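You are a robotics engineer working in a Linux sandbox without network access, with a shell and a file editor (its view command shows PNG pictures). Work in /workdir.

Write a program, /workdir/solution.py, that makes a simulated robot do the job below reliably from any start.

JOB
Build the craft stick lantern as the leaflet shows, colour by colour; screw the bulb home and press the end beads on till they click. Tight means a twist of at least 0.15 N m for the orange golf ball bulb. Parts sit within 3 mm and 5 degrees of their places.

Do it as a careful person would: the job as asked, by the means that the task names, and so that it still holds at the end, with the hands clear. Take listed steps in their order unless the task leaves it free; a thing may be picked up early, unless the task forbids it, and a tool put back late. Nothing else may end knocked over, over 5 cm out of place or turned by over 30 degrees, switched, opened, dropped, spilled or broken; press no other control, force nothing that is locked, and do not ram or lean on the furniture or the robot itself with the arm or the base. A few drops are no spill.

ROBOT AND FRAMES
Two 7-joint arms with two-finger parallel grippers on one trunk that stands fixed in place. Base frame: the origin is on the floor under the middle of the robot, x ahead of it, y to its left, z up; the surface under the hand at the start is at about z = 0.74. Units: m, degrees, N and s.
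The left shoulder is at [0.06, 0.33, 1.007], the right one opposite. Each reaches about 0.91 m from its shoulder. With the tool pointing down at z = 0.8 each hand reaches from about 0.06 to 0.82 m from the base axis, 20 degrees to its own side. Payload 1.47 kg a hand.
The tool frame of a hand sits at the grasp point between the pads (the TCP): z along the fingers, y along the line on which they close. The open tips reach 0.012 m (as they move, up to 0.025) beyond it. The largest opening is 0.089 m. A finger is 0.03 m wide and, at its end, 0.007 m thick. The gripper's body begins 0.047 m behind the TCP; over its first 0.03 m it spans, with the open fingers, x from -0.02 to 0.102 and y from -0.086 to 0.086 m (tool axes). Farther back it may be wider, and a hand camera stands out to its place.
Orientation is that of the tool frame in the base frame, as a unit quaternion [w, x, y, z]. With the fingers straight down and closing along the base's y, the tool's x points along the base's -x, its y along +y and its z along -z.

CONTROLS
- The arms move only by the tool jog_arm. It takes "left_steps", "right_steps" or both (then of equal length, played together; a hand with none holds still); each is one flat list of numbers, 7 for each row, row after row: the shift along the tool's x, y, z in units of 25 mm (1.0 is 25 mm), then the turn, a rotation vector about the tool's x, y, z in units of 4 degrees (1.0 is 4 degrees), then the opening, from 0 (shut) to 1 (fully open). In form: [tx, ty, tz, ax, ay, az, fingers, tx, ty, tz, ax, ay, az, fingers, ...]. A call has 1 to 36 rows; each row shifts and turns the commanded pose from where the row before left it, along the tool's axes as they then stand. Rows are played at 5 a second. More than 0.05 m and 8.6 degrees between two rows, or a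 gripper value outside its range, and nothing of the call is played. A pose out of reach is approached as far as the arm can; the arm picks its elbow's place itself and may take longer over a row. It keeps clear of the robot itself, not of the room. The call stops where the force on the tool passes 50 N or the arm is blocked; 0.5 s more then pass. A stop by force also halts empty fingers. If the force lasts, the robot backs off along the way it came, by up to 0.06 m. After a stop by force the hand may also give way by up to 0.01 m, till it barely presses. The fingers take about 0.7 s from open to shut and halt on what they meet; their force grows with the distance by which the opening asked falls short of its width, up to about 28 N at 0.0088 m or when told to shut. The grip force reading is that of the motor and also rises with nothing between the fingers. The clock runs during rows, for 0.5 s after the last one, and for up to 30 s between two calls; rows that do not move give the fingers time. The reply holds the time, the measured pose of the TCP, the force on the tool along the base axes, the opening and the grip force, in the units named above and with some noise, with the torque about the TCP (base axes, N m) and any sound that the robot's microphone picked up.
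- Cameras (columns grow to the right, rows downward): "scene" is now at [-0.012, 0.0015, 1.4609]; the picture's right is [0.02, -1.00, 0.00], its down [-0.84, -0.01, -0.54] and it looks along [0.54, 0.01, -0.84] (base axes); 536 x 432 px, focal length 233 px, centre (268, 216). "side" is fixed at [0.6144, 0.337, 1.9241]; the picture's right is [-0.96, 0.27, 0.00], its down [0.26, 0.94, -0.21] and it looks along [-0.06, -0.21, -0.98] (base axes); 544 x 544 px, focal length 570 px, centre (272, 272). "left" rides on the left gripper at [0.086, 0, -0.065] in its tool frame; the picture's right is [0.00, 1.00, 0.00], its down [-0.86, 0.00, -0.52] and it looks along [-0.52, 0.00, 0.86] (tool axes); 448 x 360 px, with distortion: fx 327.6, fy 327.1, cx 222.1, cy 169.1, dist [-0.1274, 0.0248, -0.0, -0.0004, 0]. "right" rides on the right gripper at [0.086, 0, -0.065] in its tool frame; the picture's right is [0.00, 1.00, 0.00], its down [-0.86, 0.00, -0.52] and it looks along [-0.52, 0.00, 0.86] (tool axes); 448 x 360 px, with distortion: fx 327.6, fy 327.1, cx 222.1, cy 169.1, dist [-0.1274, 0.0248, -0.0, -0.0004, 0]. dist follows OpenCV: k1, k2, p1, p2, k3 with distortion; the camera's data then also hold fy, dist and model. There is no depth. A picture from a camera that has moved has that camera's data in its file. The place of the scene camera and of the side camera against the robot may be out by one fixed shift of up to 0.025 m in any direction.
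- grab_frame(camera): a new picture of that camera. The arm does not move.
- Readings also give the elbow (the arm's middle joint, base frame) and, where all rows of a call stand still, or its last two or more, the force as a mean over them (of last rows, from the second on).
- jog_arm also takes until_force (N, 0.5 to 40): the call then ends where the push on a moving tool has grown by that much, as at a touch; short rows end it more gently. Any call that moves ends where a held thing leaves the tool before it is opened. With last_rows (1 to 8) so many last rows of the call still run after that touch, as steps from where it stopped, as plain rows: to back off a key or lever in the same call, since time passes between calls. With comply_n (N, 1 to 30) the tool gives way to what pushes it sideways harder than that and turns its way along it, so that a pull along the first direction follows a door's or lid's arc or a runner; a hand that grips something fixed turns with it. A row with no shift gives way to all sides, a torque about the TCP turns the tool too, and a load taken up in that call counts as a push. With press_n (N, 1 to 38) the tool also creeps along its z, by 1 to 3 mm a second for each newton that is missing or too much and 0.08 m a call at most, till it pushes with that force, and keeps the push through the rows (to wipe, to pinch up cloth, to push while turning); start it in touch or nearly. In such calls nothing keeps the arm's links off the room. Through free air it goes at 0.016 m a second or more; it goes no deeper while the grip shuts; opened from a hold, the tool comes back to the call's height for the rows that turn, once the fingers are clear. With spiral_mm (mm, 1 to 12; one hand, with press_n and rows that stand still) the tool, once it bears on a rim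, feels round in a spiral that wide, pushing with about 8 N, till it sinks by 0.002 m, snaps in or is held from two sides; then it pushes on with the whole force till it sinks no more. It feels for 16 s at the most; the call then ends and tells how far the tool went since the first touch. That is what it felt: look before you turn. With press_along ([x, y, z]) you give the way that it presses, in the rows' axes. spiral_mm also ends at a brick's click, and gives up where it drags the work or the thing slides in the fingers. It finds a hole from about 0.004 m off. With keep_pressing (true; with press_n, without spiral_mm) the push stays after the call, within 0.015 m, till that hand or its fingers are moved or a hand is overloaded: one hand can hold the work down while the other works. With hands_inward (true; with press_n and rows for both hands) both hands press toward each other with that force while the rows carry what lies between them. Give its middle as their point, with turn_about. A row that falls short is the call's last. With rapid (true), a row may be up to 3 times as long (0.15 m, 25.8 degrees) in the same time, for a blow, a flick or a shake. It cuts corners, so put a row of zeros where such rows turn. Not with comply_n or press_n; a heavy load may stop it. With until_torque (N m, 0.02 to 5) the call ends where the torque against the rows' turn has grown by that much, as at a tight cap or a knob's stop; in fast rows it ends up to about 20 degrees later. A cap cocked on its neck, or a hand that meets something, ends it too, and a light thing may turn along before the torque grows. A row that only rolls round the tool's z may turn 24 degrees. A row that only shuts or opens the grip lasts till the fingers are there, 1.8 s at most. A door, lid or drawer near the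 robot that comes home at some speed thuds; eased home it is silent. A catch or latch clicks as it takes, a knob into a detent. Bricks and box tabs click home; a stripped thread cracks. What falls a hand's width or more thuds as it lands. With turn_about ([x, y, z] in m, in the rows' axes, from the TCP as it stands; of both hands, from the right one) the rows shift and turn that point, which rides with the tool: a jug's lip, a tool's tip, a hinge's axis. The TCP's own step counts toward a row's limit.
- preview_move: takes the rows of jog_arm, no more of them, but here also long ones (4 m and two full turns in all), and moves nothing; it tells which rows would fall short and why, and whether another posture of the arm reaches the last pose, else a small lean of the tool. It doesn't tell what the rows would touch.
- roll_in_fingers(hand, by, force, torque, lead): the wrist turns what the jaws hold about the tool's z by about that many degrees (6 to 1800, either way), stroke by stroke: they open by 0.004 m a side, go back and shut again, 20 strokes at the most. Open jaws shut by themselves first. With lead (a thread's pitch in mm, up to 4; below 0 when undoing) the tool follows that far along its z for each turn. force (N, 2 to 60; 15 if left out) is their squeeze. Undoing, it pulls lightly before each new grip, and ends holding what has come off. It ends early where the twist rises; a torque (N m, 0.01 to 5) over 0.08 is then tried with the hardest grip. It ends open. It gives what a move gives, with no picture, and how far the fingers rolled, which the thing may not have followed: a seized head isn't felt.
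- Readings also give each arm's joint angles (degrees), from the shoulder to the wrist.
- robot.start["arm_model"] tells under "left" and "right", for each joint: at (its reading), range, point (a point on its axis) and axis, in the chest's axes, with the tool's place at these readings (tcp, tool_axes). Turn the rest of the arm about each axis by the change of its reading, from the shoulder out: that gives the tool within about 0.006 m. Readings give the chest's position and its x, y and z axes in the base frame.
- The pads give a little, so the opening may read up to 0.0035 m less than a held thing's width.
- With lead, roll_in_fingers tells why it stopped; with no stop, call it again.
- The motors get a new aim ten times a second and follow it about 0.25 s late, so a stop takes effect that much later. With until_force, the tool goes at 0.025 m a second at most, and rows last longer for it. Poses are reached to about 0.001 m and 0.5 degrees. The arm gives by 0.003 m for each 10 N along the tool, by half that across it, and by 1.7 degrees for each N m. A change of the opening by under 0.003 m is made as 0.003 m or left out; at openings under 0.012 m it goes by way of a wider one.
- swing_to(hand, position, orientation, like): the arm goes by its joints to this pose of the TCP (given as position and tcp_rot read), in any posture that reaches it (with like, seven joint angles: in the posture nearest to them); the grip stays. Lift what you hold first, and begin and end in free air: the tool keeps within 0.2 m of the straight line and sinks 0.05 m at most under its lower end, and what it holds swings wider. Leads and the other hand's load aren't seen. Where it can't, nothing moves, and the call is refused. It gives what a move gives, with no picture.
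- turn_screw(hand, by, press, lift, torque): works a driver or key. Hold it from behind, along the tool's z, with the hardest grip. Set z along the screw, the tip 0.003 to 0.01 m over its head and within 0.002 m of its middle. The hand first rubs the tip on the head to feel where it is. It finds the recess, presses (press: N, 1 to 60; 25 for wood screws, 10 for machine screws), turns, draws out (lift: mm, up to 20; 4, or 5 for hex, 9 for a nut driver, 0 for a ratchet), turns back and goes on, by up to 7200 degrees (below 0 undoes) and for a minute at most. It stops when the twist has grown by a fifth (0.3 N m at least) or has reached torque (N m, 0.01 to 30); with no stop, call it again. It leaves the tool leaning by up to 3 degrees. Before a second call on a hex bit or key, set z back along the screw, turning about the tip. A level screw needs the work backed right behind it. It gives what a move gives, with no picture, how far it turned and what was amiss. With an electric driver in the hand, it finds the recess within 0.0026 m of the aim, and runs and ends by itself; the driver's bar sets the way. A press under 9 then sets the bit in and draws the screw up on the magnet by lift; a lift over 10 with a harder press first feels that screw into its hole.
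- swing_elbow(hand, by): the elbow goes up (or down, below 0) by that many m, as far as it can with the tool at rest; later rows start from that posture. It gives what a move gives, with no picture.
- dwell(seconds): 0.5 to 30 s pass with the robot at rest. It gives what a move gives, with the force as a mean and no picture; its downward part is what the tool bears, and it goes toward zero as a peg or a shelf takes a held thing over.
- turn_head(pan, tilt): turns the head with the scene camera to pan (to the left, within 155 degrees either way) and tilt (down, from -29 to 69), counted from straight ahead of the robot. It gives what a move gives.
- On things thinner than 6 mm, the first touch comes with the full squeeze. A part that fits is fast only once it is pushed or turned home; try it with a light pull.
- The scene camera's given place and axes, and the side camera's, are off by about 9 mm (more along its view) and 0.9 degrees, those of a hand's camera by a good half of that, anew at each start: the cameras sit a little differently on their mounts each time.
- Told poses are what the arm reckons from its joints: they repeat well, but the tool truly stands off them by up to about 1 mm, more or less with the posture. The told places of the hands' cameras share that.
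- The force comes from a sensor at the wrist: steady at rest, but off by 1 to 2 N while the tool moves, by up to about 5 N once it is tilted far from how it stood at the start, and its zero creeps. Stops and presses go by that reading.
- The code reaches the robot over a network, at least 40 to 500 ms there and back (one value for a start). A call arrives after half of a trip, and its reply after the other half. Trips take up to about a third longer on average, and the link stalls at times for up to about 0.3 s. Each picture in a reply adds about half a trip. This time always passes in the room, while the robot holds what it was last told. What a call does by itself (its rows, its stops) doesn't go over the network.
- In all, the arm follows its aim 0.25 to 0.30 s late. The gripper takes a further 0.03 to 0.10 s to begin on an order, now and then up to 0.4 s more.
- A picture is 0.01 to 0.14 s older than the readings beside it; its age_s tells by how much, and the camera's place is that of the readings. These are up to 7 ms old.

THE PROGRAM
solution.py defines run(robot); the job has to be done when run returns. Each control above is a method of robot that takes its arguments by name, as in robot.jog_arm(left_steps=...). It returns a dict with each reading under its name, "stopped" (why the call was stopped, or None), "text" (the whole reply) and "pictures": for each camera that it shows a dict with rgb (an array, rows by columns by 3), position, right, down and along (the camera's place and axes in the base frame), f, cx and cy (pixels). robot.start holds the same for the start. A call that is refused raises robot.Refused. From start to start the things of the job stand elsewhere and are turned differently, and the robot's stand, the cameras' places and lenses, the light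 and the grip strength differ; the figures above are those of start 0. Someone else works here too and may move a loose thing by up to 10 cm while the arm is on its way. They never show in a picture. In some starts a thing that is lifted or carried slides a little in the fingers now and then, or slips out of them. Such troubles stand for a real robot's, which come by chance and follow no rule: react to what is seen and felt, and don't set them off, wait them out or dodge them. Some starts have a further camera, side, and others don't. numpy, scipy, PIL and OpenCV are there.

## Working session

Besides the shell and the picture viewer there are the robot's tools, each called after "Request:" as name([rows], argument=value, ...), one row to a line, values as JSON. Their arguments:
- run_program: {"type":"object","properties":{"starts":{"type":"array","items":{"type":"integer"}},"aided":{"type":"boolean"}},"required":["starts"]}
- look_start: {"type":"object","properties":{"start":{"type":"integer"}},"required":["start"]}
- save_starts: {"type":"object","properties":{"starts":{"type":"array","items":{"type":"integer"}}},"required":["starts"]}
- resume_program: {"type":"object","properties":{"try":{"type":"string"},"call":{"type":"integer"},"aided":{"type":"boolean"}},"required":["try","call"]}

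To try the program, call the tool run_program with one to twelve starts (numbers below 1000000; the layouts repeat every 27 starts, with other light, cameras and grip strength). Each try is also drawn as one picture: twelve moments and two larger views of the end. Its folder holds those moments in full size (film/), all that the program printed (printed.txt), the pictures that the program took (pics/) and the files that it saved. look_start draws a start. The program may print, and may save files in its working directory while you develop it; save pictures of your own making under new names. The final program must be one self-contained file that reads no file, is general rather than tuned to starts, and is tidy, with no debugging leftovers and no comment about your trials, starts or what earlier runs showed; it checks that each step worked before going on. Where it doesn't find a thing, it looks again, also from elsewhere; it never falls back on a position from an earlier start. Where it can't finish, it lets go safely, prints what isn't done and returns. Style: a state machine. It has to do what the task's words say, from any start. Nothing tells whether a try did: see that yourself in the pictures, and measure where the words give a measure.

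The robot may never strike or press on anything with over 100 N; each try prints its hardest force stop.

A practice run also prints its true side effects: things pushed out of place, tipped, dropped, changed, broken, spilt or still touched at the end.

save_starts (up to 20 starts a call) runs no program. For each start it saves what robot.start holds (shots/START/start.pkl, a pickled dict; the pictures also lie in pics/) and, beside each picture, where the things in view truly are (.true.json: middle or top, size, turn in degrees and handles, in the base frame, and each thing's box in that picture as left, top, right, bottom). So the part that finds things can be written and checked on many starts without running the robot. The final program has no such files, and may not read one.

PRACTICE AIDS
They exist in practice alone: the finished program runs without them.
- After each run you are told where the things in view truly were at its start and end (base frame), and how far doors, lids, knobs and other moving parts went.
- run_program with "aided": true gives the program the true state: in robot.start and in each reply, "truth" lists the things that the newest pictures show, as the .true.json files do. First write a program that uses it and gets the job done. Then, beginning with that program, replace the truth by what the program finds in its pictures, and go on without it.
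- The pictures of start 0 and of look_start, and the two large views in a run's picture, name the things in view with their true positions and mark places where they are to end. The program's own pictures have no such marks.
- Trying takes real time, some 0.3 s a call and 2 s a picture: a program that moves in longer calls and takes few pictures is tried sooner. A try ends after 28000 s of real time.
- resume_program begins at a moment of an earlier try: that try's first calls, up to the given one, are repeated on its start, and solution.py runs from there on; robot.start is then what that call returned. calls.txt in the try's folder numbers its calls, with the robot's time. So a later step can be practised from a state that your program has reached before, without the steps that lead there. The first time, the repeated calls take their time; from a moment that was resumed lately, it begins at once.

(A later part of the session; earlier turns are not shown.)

```bash
cd /workdir; cat src/f_kinds.py src/g_world.py
```

```text
# ---------------------------------------------------------------- how each kind of part is found, held and put down

# tool: the hand's pose in the part's axes; exact: whether the part can be mounted from this grasp;
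# spare: how much higher the hand may stay if something is in its way
Grasp = namedtuple("Grasp", "tool width cost exact spare")


def grasp(at, pitch, width, depth, cost, exact=False, aside=0.0, lean=0.0):
    """The hand comes from the z side of at; the pads meet its origin depth from their tips, aside from their middle."""
    tool = at @ hand_down((0, 0, 0), 0, pitch, lean) @ shift(-aside, 0, depth - tip_reach(width))
    spare = depth - 0.003 - width / 2 * np.tan(np.radians(abs(lean)))
    return Grasp(tool, width, cost, exact, max(spare, 0)) if spare > -0.001 else None


def low_grasp(at, pitch, cost, exact=False, room=0.011, width=0.018, lean=0.0):
    """A grasp as deep as the room under it allows; a hand that slants much holds with the pads' lower corners."""
    a, b = np.radians([abs(pitch), abs(lean)])
    corner = 0.0 if exact and (room > 0.02 or abs(pitch) <= 30) else min(abs(pitch) / 3000, 0.010)
    depth = (room - (0.015 - corner) * np.sin(a)) / np.cos(a) - (width / 2 + 0.011) * np.sin(b)
    cost += (pitch / 25) ** 2 + (pitch < 0) * 0.3 + abs(lean) / 6
    return grasp(at, pitch, width, min(depth, 0.012 + 0.01 * np.sin(b)), cost, exact, -corner * np.sign(pitch), lean)


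class Kind:
    """What parts of one sort have in common. Their axes: z up when mounted, origin in the middle underneath."""

    round = False
    count = 4
    mouth = POST_TOP          # the height over the base's foot at which it meets what it goes on
    engage = 0.020            # how far beyond that it has to be before it may be let go
    joints = [(0, 0, 0)]      # its points that meet the mouth
    push = 7                  # the force with which it is fed on
    slack_flat = (0.3, 0.3, 1)    # how far a part that lies flat may be turned from that
    release_tilts = (0,)
    release_drop = 0.004

    def __init__(self, name, colour, model, anchor):
        self.name, self.colour, self.model, self.anchor = name, colour, model, UP * anchor
        self.hull = shell([list(zip(piece.points.min(0), piece.points.max(0))) for piece in model
                           if piece.colour != "hole"], 0.015)
        self.size = np.ptp(self.hull, axis=0).max()
        self.grasps = sorted(filter(None, self.list_grasps()), key=lambda grasp: (not grasp.exact, grasp.cost))

    def find(self, shot, table):
        """Fits of the parts of this kind that a picture shows."""
        fits = [self.identify([shot], point, yaw, table) for point, yaw in self.spots(shot, table)]
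        return sorted(filter(self.believes, fits), key=lambda fit: -fit.score)

    def identify(self, shots, point, yaw, table, *known):
        """The best fit among the ways in which a part can lie at the point."""
        ray = shots[0].project(point)
        guesses = [pose(shots[0].on_level(ray, table + height)) @ turn("z", yaw) @ way @ pose(-self.anchor)
                   for height, way in self.ways()]
        return max((self.fit(shots, T) for T in [*known, *guesses]), key=self.merit)

    def fit(self, shots, T):
        """The fit of a part that lies about as T says; one that is nearly level is taken to lie flat."""
        if abs(T[2, 2]) < 0.96:
            return Fit(shots, self.model, T, self.slack)
        up = UP if self.round else UP - T[2, 0] * T[:3, 0]
        flat = frame_from(apply(T, self.anchor), up * T[2, 2], T[:3, 0]) @ pose(-self.anchor)
        return Fit(shots, self.model, flat, (*self.slack[:3], *self.slack_flat))

    def merit(self, fit):
        return fit.score + 0.06 * (fit.pose[2, 2] > 0.9)

    def twins(self, T, step=15):
        """The poses in which the part takes up the same room as at T."""
        if not self.round:
            return [T, T @ turn("z", 180)]
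        if abs(T[2, 2]) < 0.95:
            T, step = frame_from(T[:3, 3], T[:3, 2], UP), 180
        return [T @ turn("z", spin) for spin in range(0, 360, step)]

    def as_taken_anyhow(self, T):
        """The pose to plan a grasp for if it doesn't matter how the part ends up in the fingers."""
        return T

    def rests(self):
        """The ways to put it down on a floor at z = 0."""
        return [turn("z", yaw) for yaw in range(0, 180, 30)]


class Slat(Kind):
    joints = [(-PITCH, 0, 0), (PITCH, 0, 0)]
    slack = (0.005, 0.005, 0.005, 2, 4, 4)
    slack_flat = (0.2, 4, 4)
    slack_in_hand = (0.003, 0.002, 0.002, 2, 4, 2)

    def __init__(self, colour):
        super().__init__(f"{colour} slat", colour, slat_model(colour), 0.014)

    def spots(self, shot, table):
        plan = Plan(shot, shot.colours[self.colour], table + 0.018)
        return plan.matches(stick_distance, 0.075, range(0, 180, 5), 0.25, 8, seen=0.7)

    def ways(self):
        return [(0.020, np.eye(4)), (0.005, turn("x", 180)), (0.013, turn("x", 92)), (0.013, turn("x", -92))]

    def believes(self, fit):
        ends = fit.share("hole", fit.share("foot", 1))
        return fit.seen > 50 and fit.share(self.colour) > 0.5 and ends > 0.4 and fit.support > 0.55 and fit.score > 0.2

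    def merit(self, fit):
        return super().merit(fit) + 0.3 * fit.share("foot", 0.6)

    def list_grasps(self):
        """By the stick's edges; if it lies on its back, by a foot; if on its side, by the stick's faces."""
        pitches = range(-30, 51, 10)
        grasps = [low_grasp(shift(-0.006, 0, 0.014), pitch, 0, True) for pitch in pitches[:7]]
        grasps += [low_grasp(shift(x, 0, 0.014), pitch, 1, lean=lean)
                   for x in (-0.05, -0.028, 0.015, 0.045) for pitch in pitches for lean in (0, -10, 10)]
        grasps += [low_grasp(shift(-PITCH, 0, 0.003) @ turn("x", 180) @ turn("z", yaw), pitch, abs(wrap(yaw)) / 90,
                             room=0.007, width=0.016) for yaw in range(0, 360, 30) for pitch in (0, -15, 15, 30, 45)]
        grasps += [low_grasp(shift(x, 0, 0.0135) @ turn("x", roll) @ shift(z=0.004), pitch, x > 0, room=0.010,
                             width=0.003, lean=lean) for x in (-0.034, 0.034) for roll in (-90, 90)
                   for pitch in (0, -15, 15, 30, 45) for lean in (0, -15, 15, -30, 30)]
        return grasps


class Frame(Kind):
    count = 1
    joints = [(x, y, 0) for x, y in CORNERS]
    slack = (0.005, 0.005, 0.005, 3, 3, 4)
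    slack_flat = slack[3:]
    slack_in_hand = (0.003, 0.003, 0.002, 3, 4, 2)

    def __init__(self):
        super().__init__("handle frame", "cream", frame_model(), 0.016)

    def spots(self, shot, table):
        def distance(x, y):
            return np.minimum(stick_distance(x, np.abs(y) - PITCH), stick_distance(y, np.abs(x) - PITCH))

        return Plan(shot, shot.colours["cream"], table + 0.021).matches(distance, 0.1, range(0, 90, 4), 0.25, 2, 0.7)

    def ways(self):
        return [(0.021, np.eye(4)), (0.021, turn("z", 90))]

    def believes(self, fit):
        return fit.seen > 150 and fit.support > 0.5 and fit.share("hole") > 0.4

    def list_grasps(self):
        """By its handle or, only to bring it nearer, by one of its sticks."""
        grasps = [low_grasp(shift(x, 0, 0.047), pitch, abs(x) * 30, not lean, room=0.024, lean=lean)
                  for x in (0, -0.025) for pitch in range(-20, 51, 10) for lean in (0, -15, 15, -30, 30)]
        sticks = [shift(x, y, 0.016) for x in (-0.025, 0) for y in (-PITCH, PITCH)]
        sticks += [turn("z", 90) @ shift(x, y, 0.014) for x in (-0.041, -0.036, -0.028, 0.028) for y in (-PITCH, PITCH)]
        return grasps + [low_grasp(at, pitch, 1, room=0.012, lean=lean)
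                         for at in sticks for pitch in range(0, 51, 10) for lean in (0, -12, 12)]


class Bulb(Kind):
    round = True
    count = 1
    mouth = SOCKET_TOP
    engage = 0.014
    push = 10
    slack = (0.005, 0.005, 0.005, 7, 7, 1)
    slack_in_hand = (0.002, 0.002, 0.002, 2, 4, 1)

    def __init__(self):
        super().__init__("bulb", "orange", bulb_model(), GLOBE)

    def spots(self, shot, table):
        return [(point, 0) for point in round_blobs(shot, "bright orange", 0.0225, table + 0.04)]

    def ways(self):
        return [(0.008 + GLOBE, np.eye(4))] + [(0.027, turn("z", yaw) @ turn("y", 78)) for yaw in range(0, 360, 24)]

    def believes(self, fit):
        return fit.seen > 20 and fit.share("orange") > 0.6

    def list_grasps(self):
        return [grasp(shift(z=GLOBE), angle, 0.045, depth, min(abs(angle), 60) / 25 + abs(aside) * 100,
                      abs(angle) <= 50, aside) for angle in range(-120, 121, 10)
                for depth, aside in ((0.018 if abs(angle) < 20 else 0.008, 0), (0.005, -0.011), (0.005, 0.011))]

    def rests(self):
        return [shift(z=0.0225) @ turn("z", yaw) @ turn("y", 75) @ shift(z=-GLOBE) for yaw in range(0, 360, 30)]


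class Bead(Kind):
    round = True
    engage = 0.006
    push = 5
    slack = (0.004, 0.004, 0.004, 6, 1, 1)
    slack_in_hand = (0.0005, 0.001, 0.0005, 1, 2, 1)
    release_tilts = (0, -15, 15)
    release_drop = 0.008

    def __init__(self):
        super().__init__("bead", "blue", bead_model(), 0.009)

    def spots(self, shot, table):
        return [(point, 0) for point in round_blobs(shot, "blue", 0.0095, table + 0.014)]

    def ways(self):
        lying = [turn("z", yaw) @ turn("y", 90) for yaw in range(0, 360, 30)]
        return [(0.014, way) for way in [np.eye(4), turn("x", 180)] + lying]

    def believes(self, fit):
        return fit.support > 0.4

    def merit(self, fit):
        """The outline tells the axis; the dark hole tells which end is which."""
        merit = fit.score + 0.02 * (fit.pose[2, 2] > 0.9)
        for shot, (z, sign) in product(fit.shots, ((0, -1), (0.017, 1))):
            facing = sign * np.dot(unit(shot.eye - fit.pose[:3, 3]), fit.pose[:3, 2])
            hole, rim = (apply(fit.pose, lathe([(r, z), (r + 0.001, z)])) for r in (0.0016, 0.0052))
            if facing > 0.2 and shot.shows(hole).all():
                inner, outer = (sample(shot.smooth[..., 2], shot.project(ring)[None]).mean() for ring in (hole, rim))
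                merit += sign * 0.2 * min(facing, 0.6) * np.clip(inner / max(outer, 1) - 0.8, -0.3, 0.1)
        return merit

    def list_grasps(self):
        return [grasp(shift(z=0.008), angle, 0.019, 0.0045, abs(aside) * 100 + min(abs(angle), 40) / 30,
                      abs(angle) <= 30, aside)
                for angle in range(-170, 181, 10) for aside in (0, -0.006, 0.006, -0.0105, 0.0105)]

    def as_taken_anyhow(self, T):
        return pose(apply(T, self.anchor) - self.anchor)

    def rests(self):
        lying = [shift(z=0.0095) @ turn("z", yaw) @ turn("y", 90) @ shift(z=-0.009) for yaw in range(0, 360, 30)]
        return [np.eye(4)] + lying


SLATS = {colour: Slat(colour) for colour in ("green", "yellow", "red")}
FRAME, BULB, BEAD = Frame(), Bulb(), Bead()


class Part:
    def __init__(self, kind, T):
        self.kind, self.pose = kind, T

    @property
    def middle(self):
        return apply(self.pose, self.kind.anchor)

    def pieces(self, share=1.0):
        return [piece.placed(self.pose, share) for piece in self.kind.model]

    def moved(self, T):
        return Part(self.kind, T @ self.pose)

    def distance(self, other):
        return cKDTree(apply(self.pose, self.kind.hull)).query(apply(other.pose, other.kind.hull))[0].min()

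    def identify(self, shots, table):
        return self.kind.identify(shots, self.middle, heading(self.pose[:3, 0]), table, self.pose)


# ---------------------------------------------------------------- what is where

WALLS = (0.56, 0.63)   # the hands keep within this, ahead of the lantern and to its left
ORIGIN, GRID = np.array([0.1, -0.8]), (550, 800)
CELLS = ORIGIN + CELL * np.moveaxis(np.indices(GRID), 0, -1)
KINDS = (*SLATS.values(), FRAME, BULB, BEAD)


def disc(radius):
    size = 2 * int(round(radius / CELL)) + 1
    return cv2.getStructuringElement(cv2.MORPH_ELLIPSE, (size, size))


def heights(pieces):
    """A map of the pieces' tops."""
    tops = np.zeros(GRID, np.float32)
    for piece in sorted(pieces, key=lambda piece: piece.points[:, 2].max()):
        outline = cv2.convexHull(np.round((piece.points[:, 1::-1] - ORIGIN[::-1]) / CELL * 16).astype(np.int32))
        cv2.fillConvexPoly(tops, outline, float(piece.points[:, 2].max()), shift=4)
    return tops


class World:
    """All that the pictures have told: the ground, the leaflet, the loose parts and the lantern."""

    def __init__(self):
        self.table = TABLE
        self.leaflet = None
        self.base = None
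        self.built = []           # in the base's axes
        self.parts = []
        self.surveyed = False
        self.votes = np.zeros((3, *GRID), np.float32)    # bare table, board, something else

    def lantern(self):
        """The lantern as built so far, in the base's axes."""
        pieces = [piece for part in self.built for piece in part.pieces(0.2)
                  if piece.colour not in ("hole", "metal", "black")]
        stacked = [max([PLATE_TOP] + [piece.points[:, 2].max() for piece in pieces if piece.spans(corner)])
                   for corner in CORNERS]
        return base_model(stacked) + pieces

    def lantern_in_place(self):
        return [] if self.base is None else [piece.placed(self.base) for piece in self.lantern()]

    def fit_base(self, shots, guess, slack=0.003, reaches=(6, 4, 3, 2.5, 2)):
        """The lantern fitted from a guess, or None if its posts don't show there."""
        level = pose((*guess[:2, 3], self.table)) @ turn("z", heading(guess[:3, 0]))
        fit = Fit(shots, self.lantern(), level, (slack, slack, 0.001, 0.1, 0.1, 600 * slack), reaches)
        return fit if fit.support > 0.45 and fit.share("post", 1) > 0.5 else None

    def fit_mounted(self, shots, kind, place):
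        """The pose (in the base's axes) of a part at its place or higher on its posts, or None."""
        above = [piece for piece in self.lantern_in_place() if piece.colour in ("post", "orange")]
        shots = shots if kind.round else [shot.without(above, 3) for shot in shots]
        slack = (0.003, 0.003, 0.004, 5, 5, 1) if kind is BULB else (0.001, 0.001, 0.004, 2, 3, 1)
        fit = Fit(shots, kind.model, self.base @ place, slack)
        if fit.share(kind.colour) < 0.75:
            tilts = (0,) if kind.round else (0, -6, 6)
            guesses = [place @ shift(z=z) @ turn("y", tilt) for tilt in tilts
                       for z in np.arange(0, kind.mouth - place[2, 3] - 0.002, 0.006)]
            fit = max((Fit(shots, kind.model, self.base @ T, slack) for T in guesses), key=lambda fit: fit.score)
        seat = inv(self.base) @ fit.pose
        return seat if fit.share(kind.colour) > 0.55 and norm((seat - place)[:2, 3]) < 0.005 else None

    def find_base(self, shot):
        """Looks for the lantern anywhere in a picture."""
        guesses = plate_spots(shot, self.table)
        if self.built:
            globe = self.table + self.built[0].middle[2]
            guesses += [pose(point) @ turn("z", yaw) for point in round_blobs(shot, "bright orange", 0.0225, globe)
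                        for yaw in range(0, 90, 9)]
        if self.base is not None:
            turns = [wrap(heading(T[:3, 0]) - heading(self.base[:3, 0]), 90) for T in guesses]
            guesses = [self.base] + [pose(T[:3, 3], self.base[:3, :3]) @ turn("z", a) for T, a in zip(guesses, turns)]
        fits = [self.fit_base([shot], T, 0.008, (10, 7, 5, 3, 2.5, 2)) for T in guesses]
        return max((fit for fit in fits if fit and fit.seen > 150), key=lambda fit: fit.score, default=None)

    def behind_leaflet(self, points):
        sheet, width, _ = self.leaflet
        foot = frame_from(sheet[:3, 3], UP, sheet[:3, 0])
        local = apply(inv(foot), points)
        return np.where(np.abs(local[..., 0]) < width / 2, local[..., 1], -1)

    def observe(self, shot):
        """Brings the loose parts and the ground up to date with a picture."""
        shot = shot.without(self.lantern_in_place(), 9)
        for part in list(self.parts):
            if shot.shows(apply(part.pose, part.kind.hull)).mean() > 0.8:
                fit = part.kind.fit([shot], part.pose)
                if part.pose[2, 2] < 0.9 or not part.kind.believes(fit):
                    fit = part.identify([shot], self.table)
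                if part.kind.believes(fit):
                    part.pose = fit.pose
                else:
                    self.parts.remove(part)
        for kind in KINDS:
            if sum(part.kind is kind for part in self.built) < kind.count:
                for fit in kind.find(shot.without(self.loose_pieces()), self.table):
                    self.add(Part(kind, fit.pose))
        self.paint(shot.without(self.loose_pieces()))
        self.votes[2][cv2.dilate(heights(self.loose_pieces()), disc(0.005)) > 0] = 0

    def accounts_for(self, kind):
        return sum(part.kind is kind for part in self.built + self.parts) >= kind.count

    def loose_pieces(self):
        return [piece for part in self.parts for piece in part.pieces()]

    def add(self, part):
        same = any(other.kind is part.kind and norm(other.middle - part.middle) < 0.012 for other in self.parts)
        printed = self.leaflet and self.behind_leaflet(part.middle) > 0.005
        if not same and not printed and -0.01 < part.middle[2] - self.table < 0.09:
            self.parts.append(part)

    def paint(self, shot):
        low, high = (np.clip((shot.eye[:2] + d - ORIGIN) / CELL, 0, GRID).astype(int) for d in (-0.36, 0.36))
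        box = np.s_[low[0]:high[0], low[1]:high[1]]
        points = np.dstack([CELLS[box], np.full(CELLS[box].shape[:2], self.table + BOARD)])
        seen, pixels = shot.shows(points), shot.project(points)
        weight = seen * (shot.eye[2] - self.table) ** 2 / norm(points - shot.eye) ** 4
        colours = shot.colours
        for votes, image in zip(self.votes, (colours["grey"], colours["board"],
                                             colours["coloured"] * (1 - colours["board"]))):
            votes[box] = votes[box] * (1 - 0.3 * seen) + weight * sample(image.astype(np.float32), pixels)


class Terrain:
    """The world as a map of heights."""

    def __init__(self, world):
        self.table = world.table
        votes = np.stack([cv2.blur(layer, (3, 3)) for layer in world.votes])
        self.seen = votes.sum(0) > 0.5
        other = self.seen & (votes.argmax(0) == 2)
        self.other = cv2.morphologyEx(other.astype(np.uint8), cv2.MORPH_OPEN, disc(0.002)) > 0
        nearest = ndimage.distance_transform_edt(~self.seen | other, return_distances=False, return_indices=True)
        board = (votes[1] > votes[0])[tuple(nearest)].astype(np.uint8)
        self.board = cv2.morphologyEx(board, cv2.MORPH_OPEN, disc(0.012)) > 0
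        self.floor = (self.table + BOARD * self.board).astype(np.float32)
        self.height = np.maximum(self.floor, heights(world.loose_pieces() + world.lantern_in_place()))
        if not world.surveyed:
            self.height[:] = self.table + POST_TOP + np.clip(CELLS[..., 0] - 0.8, 0, 0.15)
        if world.base is not None:
            self.height[np.any(CELLS - world.base[:2, 3] > WALLS, -1)] = 2.0
        if world.leaflet:
            sheet, _, top = world.leaflet
            depth = world.behind_leaflet(np.dstack([CELLS, self.floor]))
            slope = np.minimum(depth / norm(sheet[:2, 1]), top) * sheet[2, 1]
            self.height = np.maximum(self.height, self.table + slope.astype(np.float32))
        self.doubt = cv2.dilate(self.other.astype(np.float32), disc(0.004)) * (self.table + 0.045)
        self.maps = {}

    def grown(self, margin):
        """The heights with everything wider by the margin; wide margins take in the things of unknown shape."""
        if margin not in self.maps:
            surface = np.maximum(self.height, self.doubt) if margin > 0.02 else self.height
            self.maps[margin] = cv2.dilate(surface, disc(margin))
        return self.maps[margin]

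    @staticmethod
    def under(surface, points):
        """How far under a map's surface the points are."""
        cells = np.clip(np.rint((points[..., :2] - ORIGIN.astype(np.float32)) / CELL).astype(np.int32), 0,
                        np.array(GRID, np.int32) - 1)
        return surface[cells[..., 0], cells[..., 1]] - points[..., 2]

    def sunk(self, points, margin):
        """How far each cloud of points has to rise to be clear of things that are wider by the margin."""
        return self.under(self.grown(margin), points).max(-1)

    def benches(self, radius, lantern, shoulders):
        """Free and level places round the lantern to put a part down, within easy reach."""
        edge = cv2.morphologyEx(self.board.astype(np.uint8), cv2.MORPH_GRADIENT, disc(0.002)) > 0
        room = ndimage.distance_transform_edt(self.seen & ~self.other & ~edge & (self.height <= self.floor)) * CELL
        near_work = np.all(np.abs(CELLS - lantern[:2]) < (0.16, 0.33), -1)
        off = [np.abs(norm(CELLS - shoulder[:2]) - 0.56) for shoulder in shoulders]
        spots = []
        for awkward in off + off + [np.maximum(*off)]:
            merit = np.where(near_work & (room > radius), np.minimum(room, 0.11) - 0.5 * awkward, -np.inf)
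            for spot in spots:
                merit[norm(CELLS - spot[:2]) < 0.07] = -np.inf
            cell = np.unravel_index(merit.argmax(), GRID)
            if np.isfinite(merit[cell]):
                spots.append(np.append(CELLS[cell], self.floor[cell]))
        return spots
```

```bash
cd /workdir; cat src/a_geom.py src/b_arm.py src/c_models.py
```

```text
import re
from collections import namedtuple
from copy import copy
from functools import lru_cache
from itertools import product

import cv2
import numpy as np
from scipy import ndimage
from scipy.optimize import least_squares
from scipy.spatial import cKDTree
from scipy.spatial.transform import Rotation

# ---------------------------------------------------------------- poses (4 x 4 matrices, m and degrees)

UP = np.array([0.0, 0.0, 1.0])


def pose(p=(0, 0, 0), R=None):
    T = np.eye(4)
    T[:3, 3] = p
    if R is not None:
        T[:3, :3] = R
    return T


def shift(x=0.0, y=0.0, z=0.0):
    return pose((x, y, z))


def turn(axis, degrees):
    return pose(R=Rotation.from_euler(axis, degrees, degrees=True).as_matrix())


def twist(v):
    """The pose for a shift v[:3] and a rotation vector v[3:] (radians)."""
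    return pose(v[:3], cv2.Rodrigues(np.asarray(v[3:], float))[0])


def inv(T):
    return pose(-T[:3, :3].T @ T[:3, 3], T[:3, :3].T)


def apply(T, points):
    return np.asarray(points) @ T[:3, :3].T + T[:3, 3]


def rotvec(T):
    return Rotation.from_matrix(T[:3, :3]).as_rotvec()


def apart(A, B):
    """Distance and angle between two poses."""
    return norm(A[:3, 3] - B[:3, 3]), np.degrees(norm(rotvec(inv(A) @ B)))


def norm(v):
    return np.linalg.norm(v, axis=-1)


def unit(v):
    return v / np.maximum(norm(v), 1e-12)[..., None]


def heading(v):
    return np.degrees(np.arctan2(v[1], v[0]))


def wrap(degrees, period=360):
    return (degrees + period / 2) % period - period / 2


def frame_from(p, z, x):
    """The pose at p whose z axis is z and whose x axis is as near to x as can be."""
    z = unit(np.asarray(z, float))
    x = unit(x - z * np.dot(x, z))
    return pose(p, np.column_stack([x, np.cross(z, x), z]))


def hand_down(p, yaw, pitch=0.0, roll=0.0):
    """Fingers down with the camera on the side of heading yaw; pitch swings the fingers to that side."""
    return pose(p) @ turn("z", yaw) @ turn("x", 180) @ turn("y", pitch) @ turn("x", roll)


# ---------------------------------------------------------------- the arms

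MAX_GAP = 0.089


class Trouble(Exception):
    """A step did not work; the state machine decides what follows."""


class OutOfReach(Trouble):
    """No pose or path was found; nothing has moved."""


class Kinematics:
    """Finds elbow-up postures of one arm for many tool poses at once."""

    def __init__(self, model, chest):
        self.at = np.radians(model["at"])
        self.range = np.array(model["range"], float)
        self.points = apply(chest, model["point"])
        self.axes = unit(np.array(model["axis"]) @ chest[:3, :3].T)
        self.tool = chest @ pose(model["tcp"], np.array(model["tool_axes"]).T)
        self.crosses = [np.cross(np.eye(3), axis) for axis in self.axes]
        self.shoulder = self.points[0]

    def forward(self, q):
        """Tool poses, and the joints' points and axes, for postures q (n x 7, radians)."""
        R, t = np.tile(np.eye(3), (len(q), 1, 1)), np.zeros((len(q), 3))
        points, axes = [], []
        for j, K in enumerate(self.crosses):
            points.append(R @ self.points[j] + t)
            axes.append(R @ self.axes[j])
            a = (q[:, j] - self.at[j])[:, None, None]
            R = R @ (np.eye(3) + np.sin(a) * K + (1 - np.cos(a)) * (K @ K))
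            t = points[-1] - R @ self.points[j]
        T = np.tile(np.eye(4), (len(q), 1, 1))
        T[:, :3, :3], T[:, :3, 3] = R, t
        return T @ self.tool, np.stack(points, 1), np.stack(axes, 1)

    def forearm(self, q):
        """Points along the middle of the forearm and the wrist, for postures in degrees."""
        tool, points, _ = self.forward(np.radians(q))
        joints = [points[:, 3], points[:, 5], tool[:, :3, 3] - 0.25 * tool[:, :3, 2]]
        return np.concatenate([np.linspace(a, b, 8, axis=1) for a, b in zip(joints, joints[1:])], 1)

    def solve(self, poses):
        """Postures (degrees) for the poses, and how awkward each is (infinite if out of reach)."""
        T = np.array(poses).reshape(-1, 4, 4)
        wrist = T[:, :3, 3] - 0.25 * T[:, :3, 2] - self.shoulder
        q, cost = np.zeros((len(T), 7)), np.full(len(T), np.inf)
        near = (norm(wrist) > 0.15) & (norm(wrist) < 0.75)
        if near.any():
            q[near], cost[near] = self.converge(T[near], wrist[near])
        return q, cost

    def converge(self, T, wrist):
        q = np.tile(np.radians([0, 15, 0, 100, 0, 55, 0]), (len(T), 1))
        q[:, 0] = np.arctan2(wrist[:, 1], wrist[:, 0]) * np.sign(self.axes[0, 2])
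        tool, _, axes = self.forward(q)
        q[:, 6] = np.arctan2(np.sum(np.cross(tool[:, :3, 0], T[:, :3, 0]) * axes[:, 6], 1),
                             np.sum(tool[:, :3, 0] * T[:, :3, 0], 1))
        straight = np.array([0, 0, 1.0, 0, 0.35, 0, 0])
        for i in range(20):
            tool, points, axes = self.forward(q)
            p = tool[:, :3, 3]
            spin = np.cross(tool[:, :3, :3], T[:, :3, :3], axis=1).sum(2) / 2
            error = np.hstack([T[:, :3, 3] - p, 0.3 * spin])
            J = np.concatenate([np.cross(axes, p[:, None] - points), 0.3 * axes], 2)
            pull = straight * (2e-3 if i < 10 else 2e-5)
            H = J @ J.transpose(0, 2, 1) + np.diag(pull + (2e-3 if i < 10 else 1e-4))
            step = np.linalg.solve(H, J @ error[..., None] - (pull * q)[..., None])[..., 0]
            q += step / np.maximum(1, np.abs(step).max(1, keepdims=True) / 0.4)
            q[:, 3] = np.clip(q[:, 3], np.radians(20), np.radians(170))
        q = np.degrees(q)
        q[:, 6] = wrap(q[:, 6])
        margin = np.minimum(q - self.range[:, 0], self.range[:, 1] - q).min(1)
        ok = (np.abs(tool - T).max((1, 2)) < 0.003) & (margin > 12)
        ok &= (q[:, 3] > 32) & (q[:, 3] < 152) & (np.abs(q[:, 4]) < 130)
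        cost = (np.maximum(0, 55 - q[:, 3]) / 15) ** 2 + (np.maximum(0, q[:, 3] - 138) / 10) ** 2
        cost += (np.maximum(0, np.abs(q[:, 6]) - 110) / 40) ** 2 + (q[:, 2] / 40) ** 2 + (q[:, 4] / 90) ** 2
        cost += (np.maximum(0, 18 - np.abs(q[:, 5])) / 18) ** 2
        return q, np.where(ok, cost, np.inf)


class Arm:
    """One arm: keeps its commanded pose and turns poses into rows."""

    def __init__(self, robot, name):
        start = robot.start
        self.robot, self.name = robot, name
        self.side = 1 if name == "left" else -1
        chest = pose(start["chest position"], np.array(start["chest axes"]).T)
        self.kin = Kinematics(start["arm_model"][name], chest)
        self.reply = start
        self.aim = self.tool
        self.opening = MAX_GAP
        self.mount_error = np.eye(4)
        self.parked = False
        self.held = self.grasp = None     # the part in the fingers, in the tool's axes, and how it was taken
        self.clicked = False
        self.barred = []                  # poses that the arm did not get to

    def read(self, what):
        return np.array(self.reply[f"{self.name}_{what}"], float)

    @property
    def tool(self):
        w, x, y, z = self.read("tcp_rot")
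        return pose(self.read("position"), Rotation.from_quat([x, y, z, w]).as_matrix())

    @property
    def joints(self):
        return self.read("joint angles")

    @property
    def gap(self):
        return float(self.read("finger_gap"))

    def call(self, control, **arguments):
        try:
            self.reply = getattr(self.robot, control)(**arguments)
        except self.robot.Refused as refusal:
            raise Trouble(f"{control} was refused: {refusal}")
        self.clicked |= bool(re.search(r"heard:.*(snap|click)", self.reply["text"]))
        return self.reply

    def rows_to(self, A, B, step, angle):
        distance, degrees = apart(A, B)
        n = max(1, int(np.ceil(max(distance / step, degrees / angle) - 1e-6)))
        spin = rotvec(inv(A) @ B) / n
        along = A[:3, :3].T @ (B[:3, 3] - A[:3, 3]) / n
        rows = []
        for _ in range(n):
            rows.append([*(along / 0.025), *(np.degrees(spin) / 4), self.opening / MAX_GAP])
            along = cv2.Rodrigues(spin)[0].T @ along
        return rows

    def move(self, *poses, step=0.03, angle=8.0, opening=None, rest=0, **options):
        """Go straight through the poses; False if the arm was stopped or fell short."""
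        if opening is not None:
            self.opening = float(np.clip(opening, 0, MAX_GAP))
        rows, path = [], [self.aim]
        for T in poses:
            rows += self.rows_to(path[-1], T, step, angle)
            path.append(T)
        rows += [[0] * 6 + [self.opening / MAX_GAP]] * rest
        for i in range(0, len(rows), 36):
            steps = [float(v) for row in rows[i:i + 36] for v in row]
            if self.call("jog_arm", **{self.name + "_steps": steps}, **options)["stopped"]:
                break
        distance, degrees = apart(self.tool, path[-1])
        arrived = not self.reply["stopped"] and distance < 0.006 and degrees < 2.5
        self.aim = path[-1] if arrived and "press_n" not in options else self.halted_at(path)
        return arrived

    def can_follow(self, poses):
        steps = [float(v) for A, B in zip([self.aim, *poses], poses) for v in self.rows_to(A, B, 1, 180)[0]]
        return "fall short" not in self.robot.preview_move(**{self.name + "_steps": steps})["text"]

    def halted_at(self, path):
        """The commanded pose after a halt: on the path, as far along it as the tool got."""
        tool = self.tool
        for A, B in list(zip(path, path[1:]))[-1:]:
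            line = B[:3, 3] - A[:3, 3]
            if norm(line) > 0.002 and apart(A, B)[1] < 0.1:
                T = pose(A[:3, 3] + unit(line) * np.dot(unit(line), tool[:3, 3] - A[:3, 3]), A[:3, :3])
                if apart(T, tool)[0] < 0.002:
                    return T
        return tool

    def go(self, T, **options):
        """A straight move that has to arrive; a second try makes up for an aim that a push had shifted."""
        if np.all(np.less(apart(self.aim, T), (1e-5, 1e-3))) or self.move(T, **options):
            return
        if self.reply["stopped"] or not self.move(T, **options):
            self.barred.append(T)
            raise Trouble(f"the {self.name} hand did not get through: {self.reply['stopped'] or 'out of reach'}")

    def nudge(self, by):
        """Shifts the commanded pose a little, however far the tool itself follows."""
        goal = pose(by) @ self.aim
        self.move(goal, rest=2)
        self.aim = self.tool if self.reply["stopped"] else goal

    def settle(self):
        self.move(rest=1)
        if np.any(np.greater(apart(self.aim, self.tool), (0.0015, 0.9))) and norm(self.read("contact_force")) < 6:
            self.aim = self.tool

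    def grip(self, opening):
        if abs(opening - self.opening) > 1e-4:
            self.move(opening=opening, rest=1)

    def swing(self, goal, posture):
        """Goes by the joints, in legs so short that the arm keeps its sort of posture."""
        legs = int(np.abs(posture - self.joints).max() / 100) + 1
        postures = np.linspace(self.joints, posture, 1 + 8 * legs)
        tools = [*self.kin.forward(np.radians(postures[:-1]))[0], goal]
        for k in range(8, len(tools), 8):
            x, y, z, w = Rotation.from_matrix(tools[k][:3, :3]).as_quat().tolist()
            try:
                self.call("swing_to", hand=self.name, position=tools[k][:3, 3].tolist(), orientation=[w, x, y, z],
                          like=postures[k].tolist())
            except Trouble:
                if self.can_follow(tools[k - 7:k + 1]):
                    self.move(*tools[k - 7:k + 1])
            self.aim = tools[k]
            if self.reply["stopped"] or apart(self.tool, self.aim)[0] > 0.01:
                self.aim = self.tool
                self.barred.append(goal)
                raise Trouble(f"the {self.name} arm did not get through: {self.reply['stopped'] or 'out of reach'}")


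# ---------------------------------------------------------------- shapes of the kit and of the hand

PITCH = 0.060          # half the distance between two posts
LAYER = 0.015          # height of a slat with its feet
PLATE_TOP = 0.028
SOCKET_TOP = 0.080
POST_TOP = 0.145
GLOBE = 0.0515         # from the bulb's tip to the middle of its globe
CORNERS = np.array([(1, 1), (-1, 1), (-1, -1), (1, -1)]) * PITCH


class Piece:
    """A convex piece of a model, given by its corner points.

    weight is the say that its outline has in a fit; views is how steeply (the sine) it has to be looked at to show.
    """

    def __init__(self, points, colour="black", weight=1.0, views=(0, 1)):
        self.points, self.colour, self.weight, self.views = np.array(points, float), colour, weight, views
        self.middle = (self.points.min(0) + self.points.max(0)) / 2

    def placed(self, T, share=1.0):
        return Piece(apply(T, self.points), self.colour, self.weight * share, self.views)

    def spans(self, xy):
        return np.all((self.points[:, :2].min(0) < xy) & (xy < self.points[:, :2].max(0)))


def lathe(profile, x=0.0, y=0.0, n=28):
    """Points of a round body from its (radius, height) pairs."""
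    a = np.linspace(0, 2 * np.pi, n, endpoint=False)
    return np.vstack([np.column_stack([x + r * np.cos(a), y + r * np.sin(a), np.full(n, z)]) for r, z in profile])


def stick(low, high, half=0.0745, width=0.018):
    ring = [(width / 2, low), (width / 2, high)]
    return np.vstack([lathe(ring, x=end * (half - width / 2)) for end in (-1, 1)])


def corners(box):
    (x0, x1), (y0, y1), (z0, z1) = box
    return [(x, y, z) for x in (x0, x1) for y in (y0, y1) for z in (z0, z1)]


def foot_pieces(x, y, top):
    return [Piece(lathe([(0.008, 0), (0.008, 0.0125)], x, y), "foot", 0.2),
            Piece(lathe([(0.0036, top + 0.0001)], x, y), "hole", 2.0, (0.4, 1)),
            Piece(lathe([(0.0035, -0.0001)], x, y), "hole", 0.5, (0.4, 1))]


def slat_model(colour):
    """Seen from above, the stick's shaded side hardly shows; seen edge on, all of its thickness does."""
    sticks = [Piece(stick(0.0135, LAYER), colour, 0.5, (0.55, 1)), Piece(stick(0.012, LAYER), colour, 0.5, (0, 0.55))]
    return sticks + foot_pieces(-PITCH, 0, LAYER) + foot_pieces(PITCH, 0, LAYER)


def frame_model():
    pieces = [Piece(stick(0.044, 0.050, 0.075), "cream")]
    for side in (-PITCH, PITCH):
        pieces += [Piece(apply(shift(x=side) @ turn("z", 90), stick(0.013, 0.015)), "cream"),
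                   Piece(apply(shift(y=side), stick(0.015, 0.017)), "cream"),
                   Piece(lathe([(0.006, 0.015), (0.006, 0.044)], side), "foot", 0.3)]
    return pieces + [piece for x, y in CORNERS for piece in foot_pieces(x, y, 0.017)]


def bulb_model():
    a = np.radians(np.linspace(-20, 90, 13))
    globe = list(zip(0.0222 * np.cos(a), GLOBE + 0.0222 * np.sin(a)))
    return [Piece(lathe([(0.005, 0.0005), (0.011, 0.005)]), "black", 0.1),
            Piece(lathe([(0.0127, 0.005), (0.0127, 0.0245)]), "metal", 0.5),
            Piece(lathe([(0.0126, 0.0245)] + globe, n=40), "orange")]


def bead_model():
    profile = [(0.0079, 0), (0.0092, 0.003), (0.0093, 0.012), (0.0083, 0.0149), (0.0045, 0.0173), (0.001, 0.018)]
    return [Piece(lathe(profile), "blue")]


def base_model(stacked=(PLATE_TOP,) * 4):
    """The base; of each post only what stands out above the height to which it is stacked."""
    square = (-0.08, 0.08), (-0.08, 0.08)
    pieces = [Piece(corners((*square, (0.002, PLATE_TOP - 0.001))), "rim", 0.1),
              Piece(corners((*square, (PLATE_TOP - 0.001, PLATE_TOP - 0.001))), "brown", 0.3),
              Piece(lathe([(0.030, PLATE_TOP), (0.030, 0.046), (0.026, 0.050)]), "china", 0.3),
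              Piece(lathe([(0.021, 0.050), (0.021, SOCKET_TOP)]), "white", 0.3),
              Piece(lathe([(0.0152, SOCKET_TOP + 0.0001)]), "hole", 0.5)]
    for (x, y), height in zip(CORNERS, stacked):
        if height < POST_TOP:
            shaft = [(0.0029, height), (0.0029, POST_TOP - 0.0013), (0.0017, POST_TOP)]
            pieces.append(Piece(lathe(shaft, x, y, 16), "post", 2.0))
    return pieces


def tip_reach(gap):
    """How far the fingertips stand beyond the TCP; they swing on links."""
    return 0.012 + 0.055 * (np.sqrt(1 - ((gap / 2 - 0.009) / 0.055) ** 2) - 0.7644)


def finger_boxes(gap):
    g, tip = gap / 2, tip_reach(gap)
    half = [((-0.015, 0.015), (g, g + 0.007), (tip - 0.010, tip)),
            ((-0.016, 0.016), (g, g + 0.012), (tip - 0.045, tip - 0.010)),
            ((-0.012, 0.012), (g, g + 0.026), (tip - 0.062, tip - 0.045))]
    return half + [(x, (-y[1], -y[0]), z) for x, y, z in half]


def body_boxes(gap):
    """Knuckles, gripper body, wrist and camera."""
    return [((-0.014, 0.014), (-gap / 2 - 0.045, gap / 2 + 0.045), (-0.062, -0.038)),
            ((-0.025, 0.025), (-0.05, 0.05), (-0.07, -0.047)),
            ((-0.038, 0.038), (-0.05, 0.05), (-0.16, -0.07)),
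            ((-0.056, -0.038), (-0.02, 0.02), (-0.112, -0.073)),
            ((-0.05, 0.05), (-0.05, 0.05), (-0.3, -0.16)),
            ((0.068, 0.102), (-0.015, 0.015), (-0.085, -0.048)),
            ((0.038, 0.095), (-0.015, 0.015), (-0.16, -0.085))]


def shell(boxes, spacing):
    """Points all over the faces of boxes."""
    points = []
    for box in boxes:
        axes = [np.linspace(low, high, int(np.ceil((high - low) / spacing)) + 1) for low, high in box]
        lattice = np.stack(np.meshgrid(*axes), -1).reshape(-1, 3)
        points.append(lattice[np.isclose(lattice[..., None], box).any((1, 2))])
    return np.vstack(points)


@lru_cache
def hand_points(gap):
    """Points on the fingers and on the rest of the hand."""
    return shell(finger_boxes(gap), 0.008), shell(body_boxes(gap), 0.018)
```

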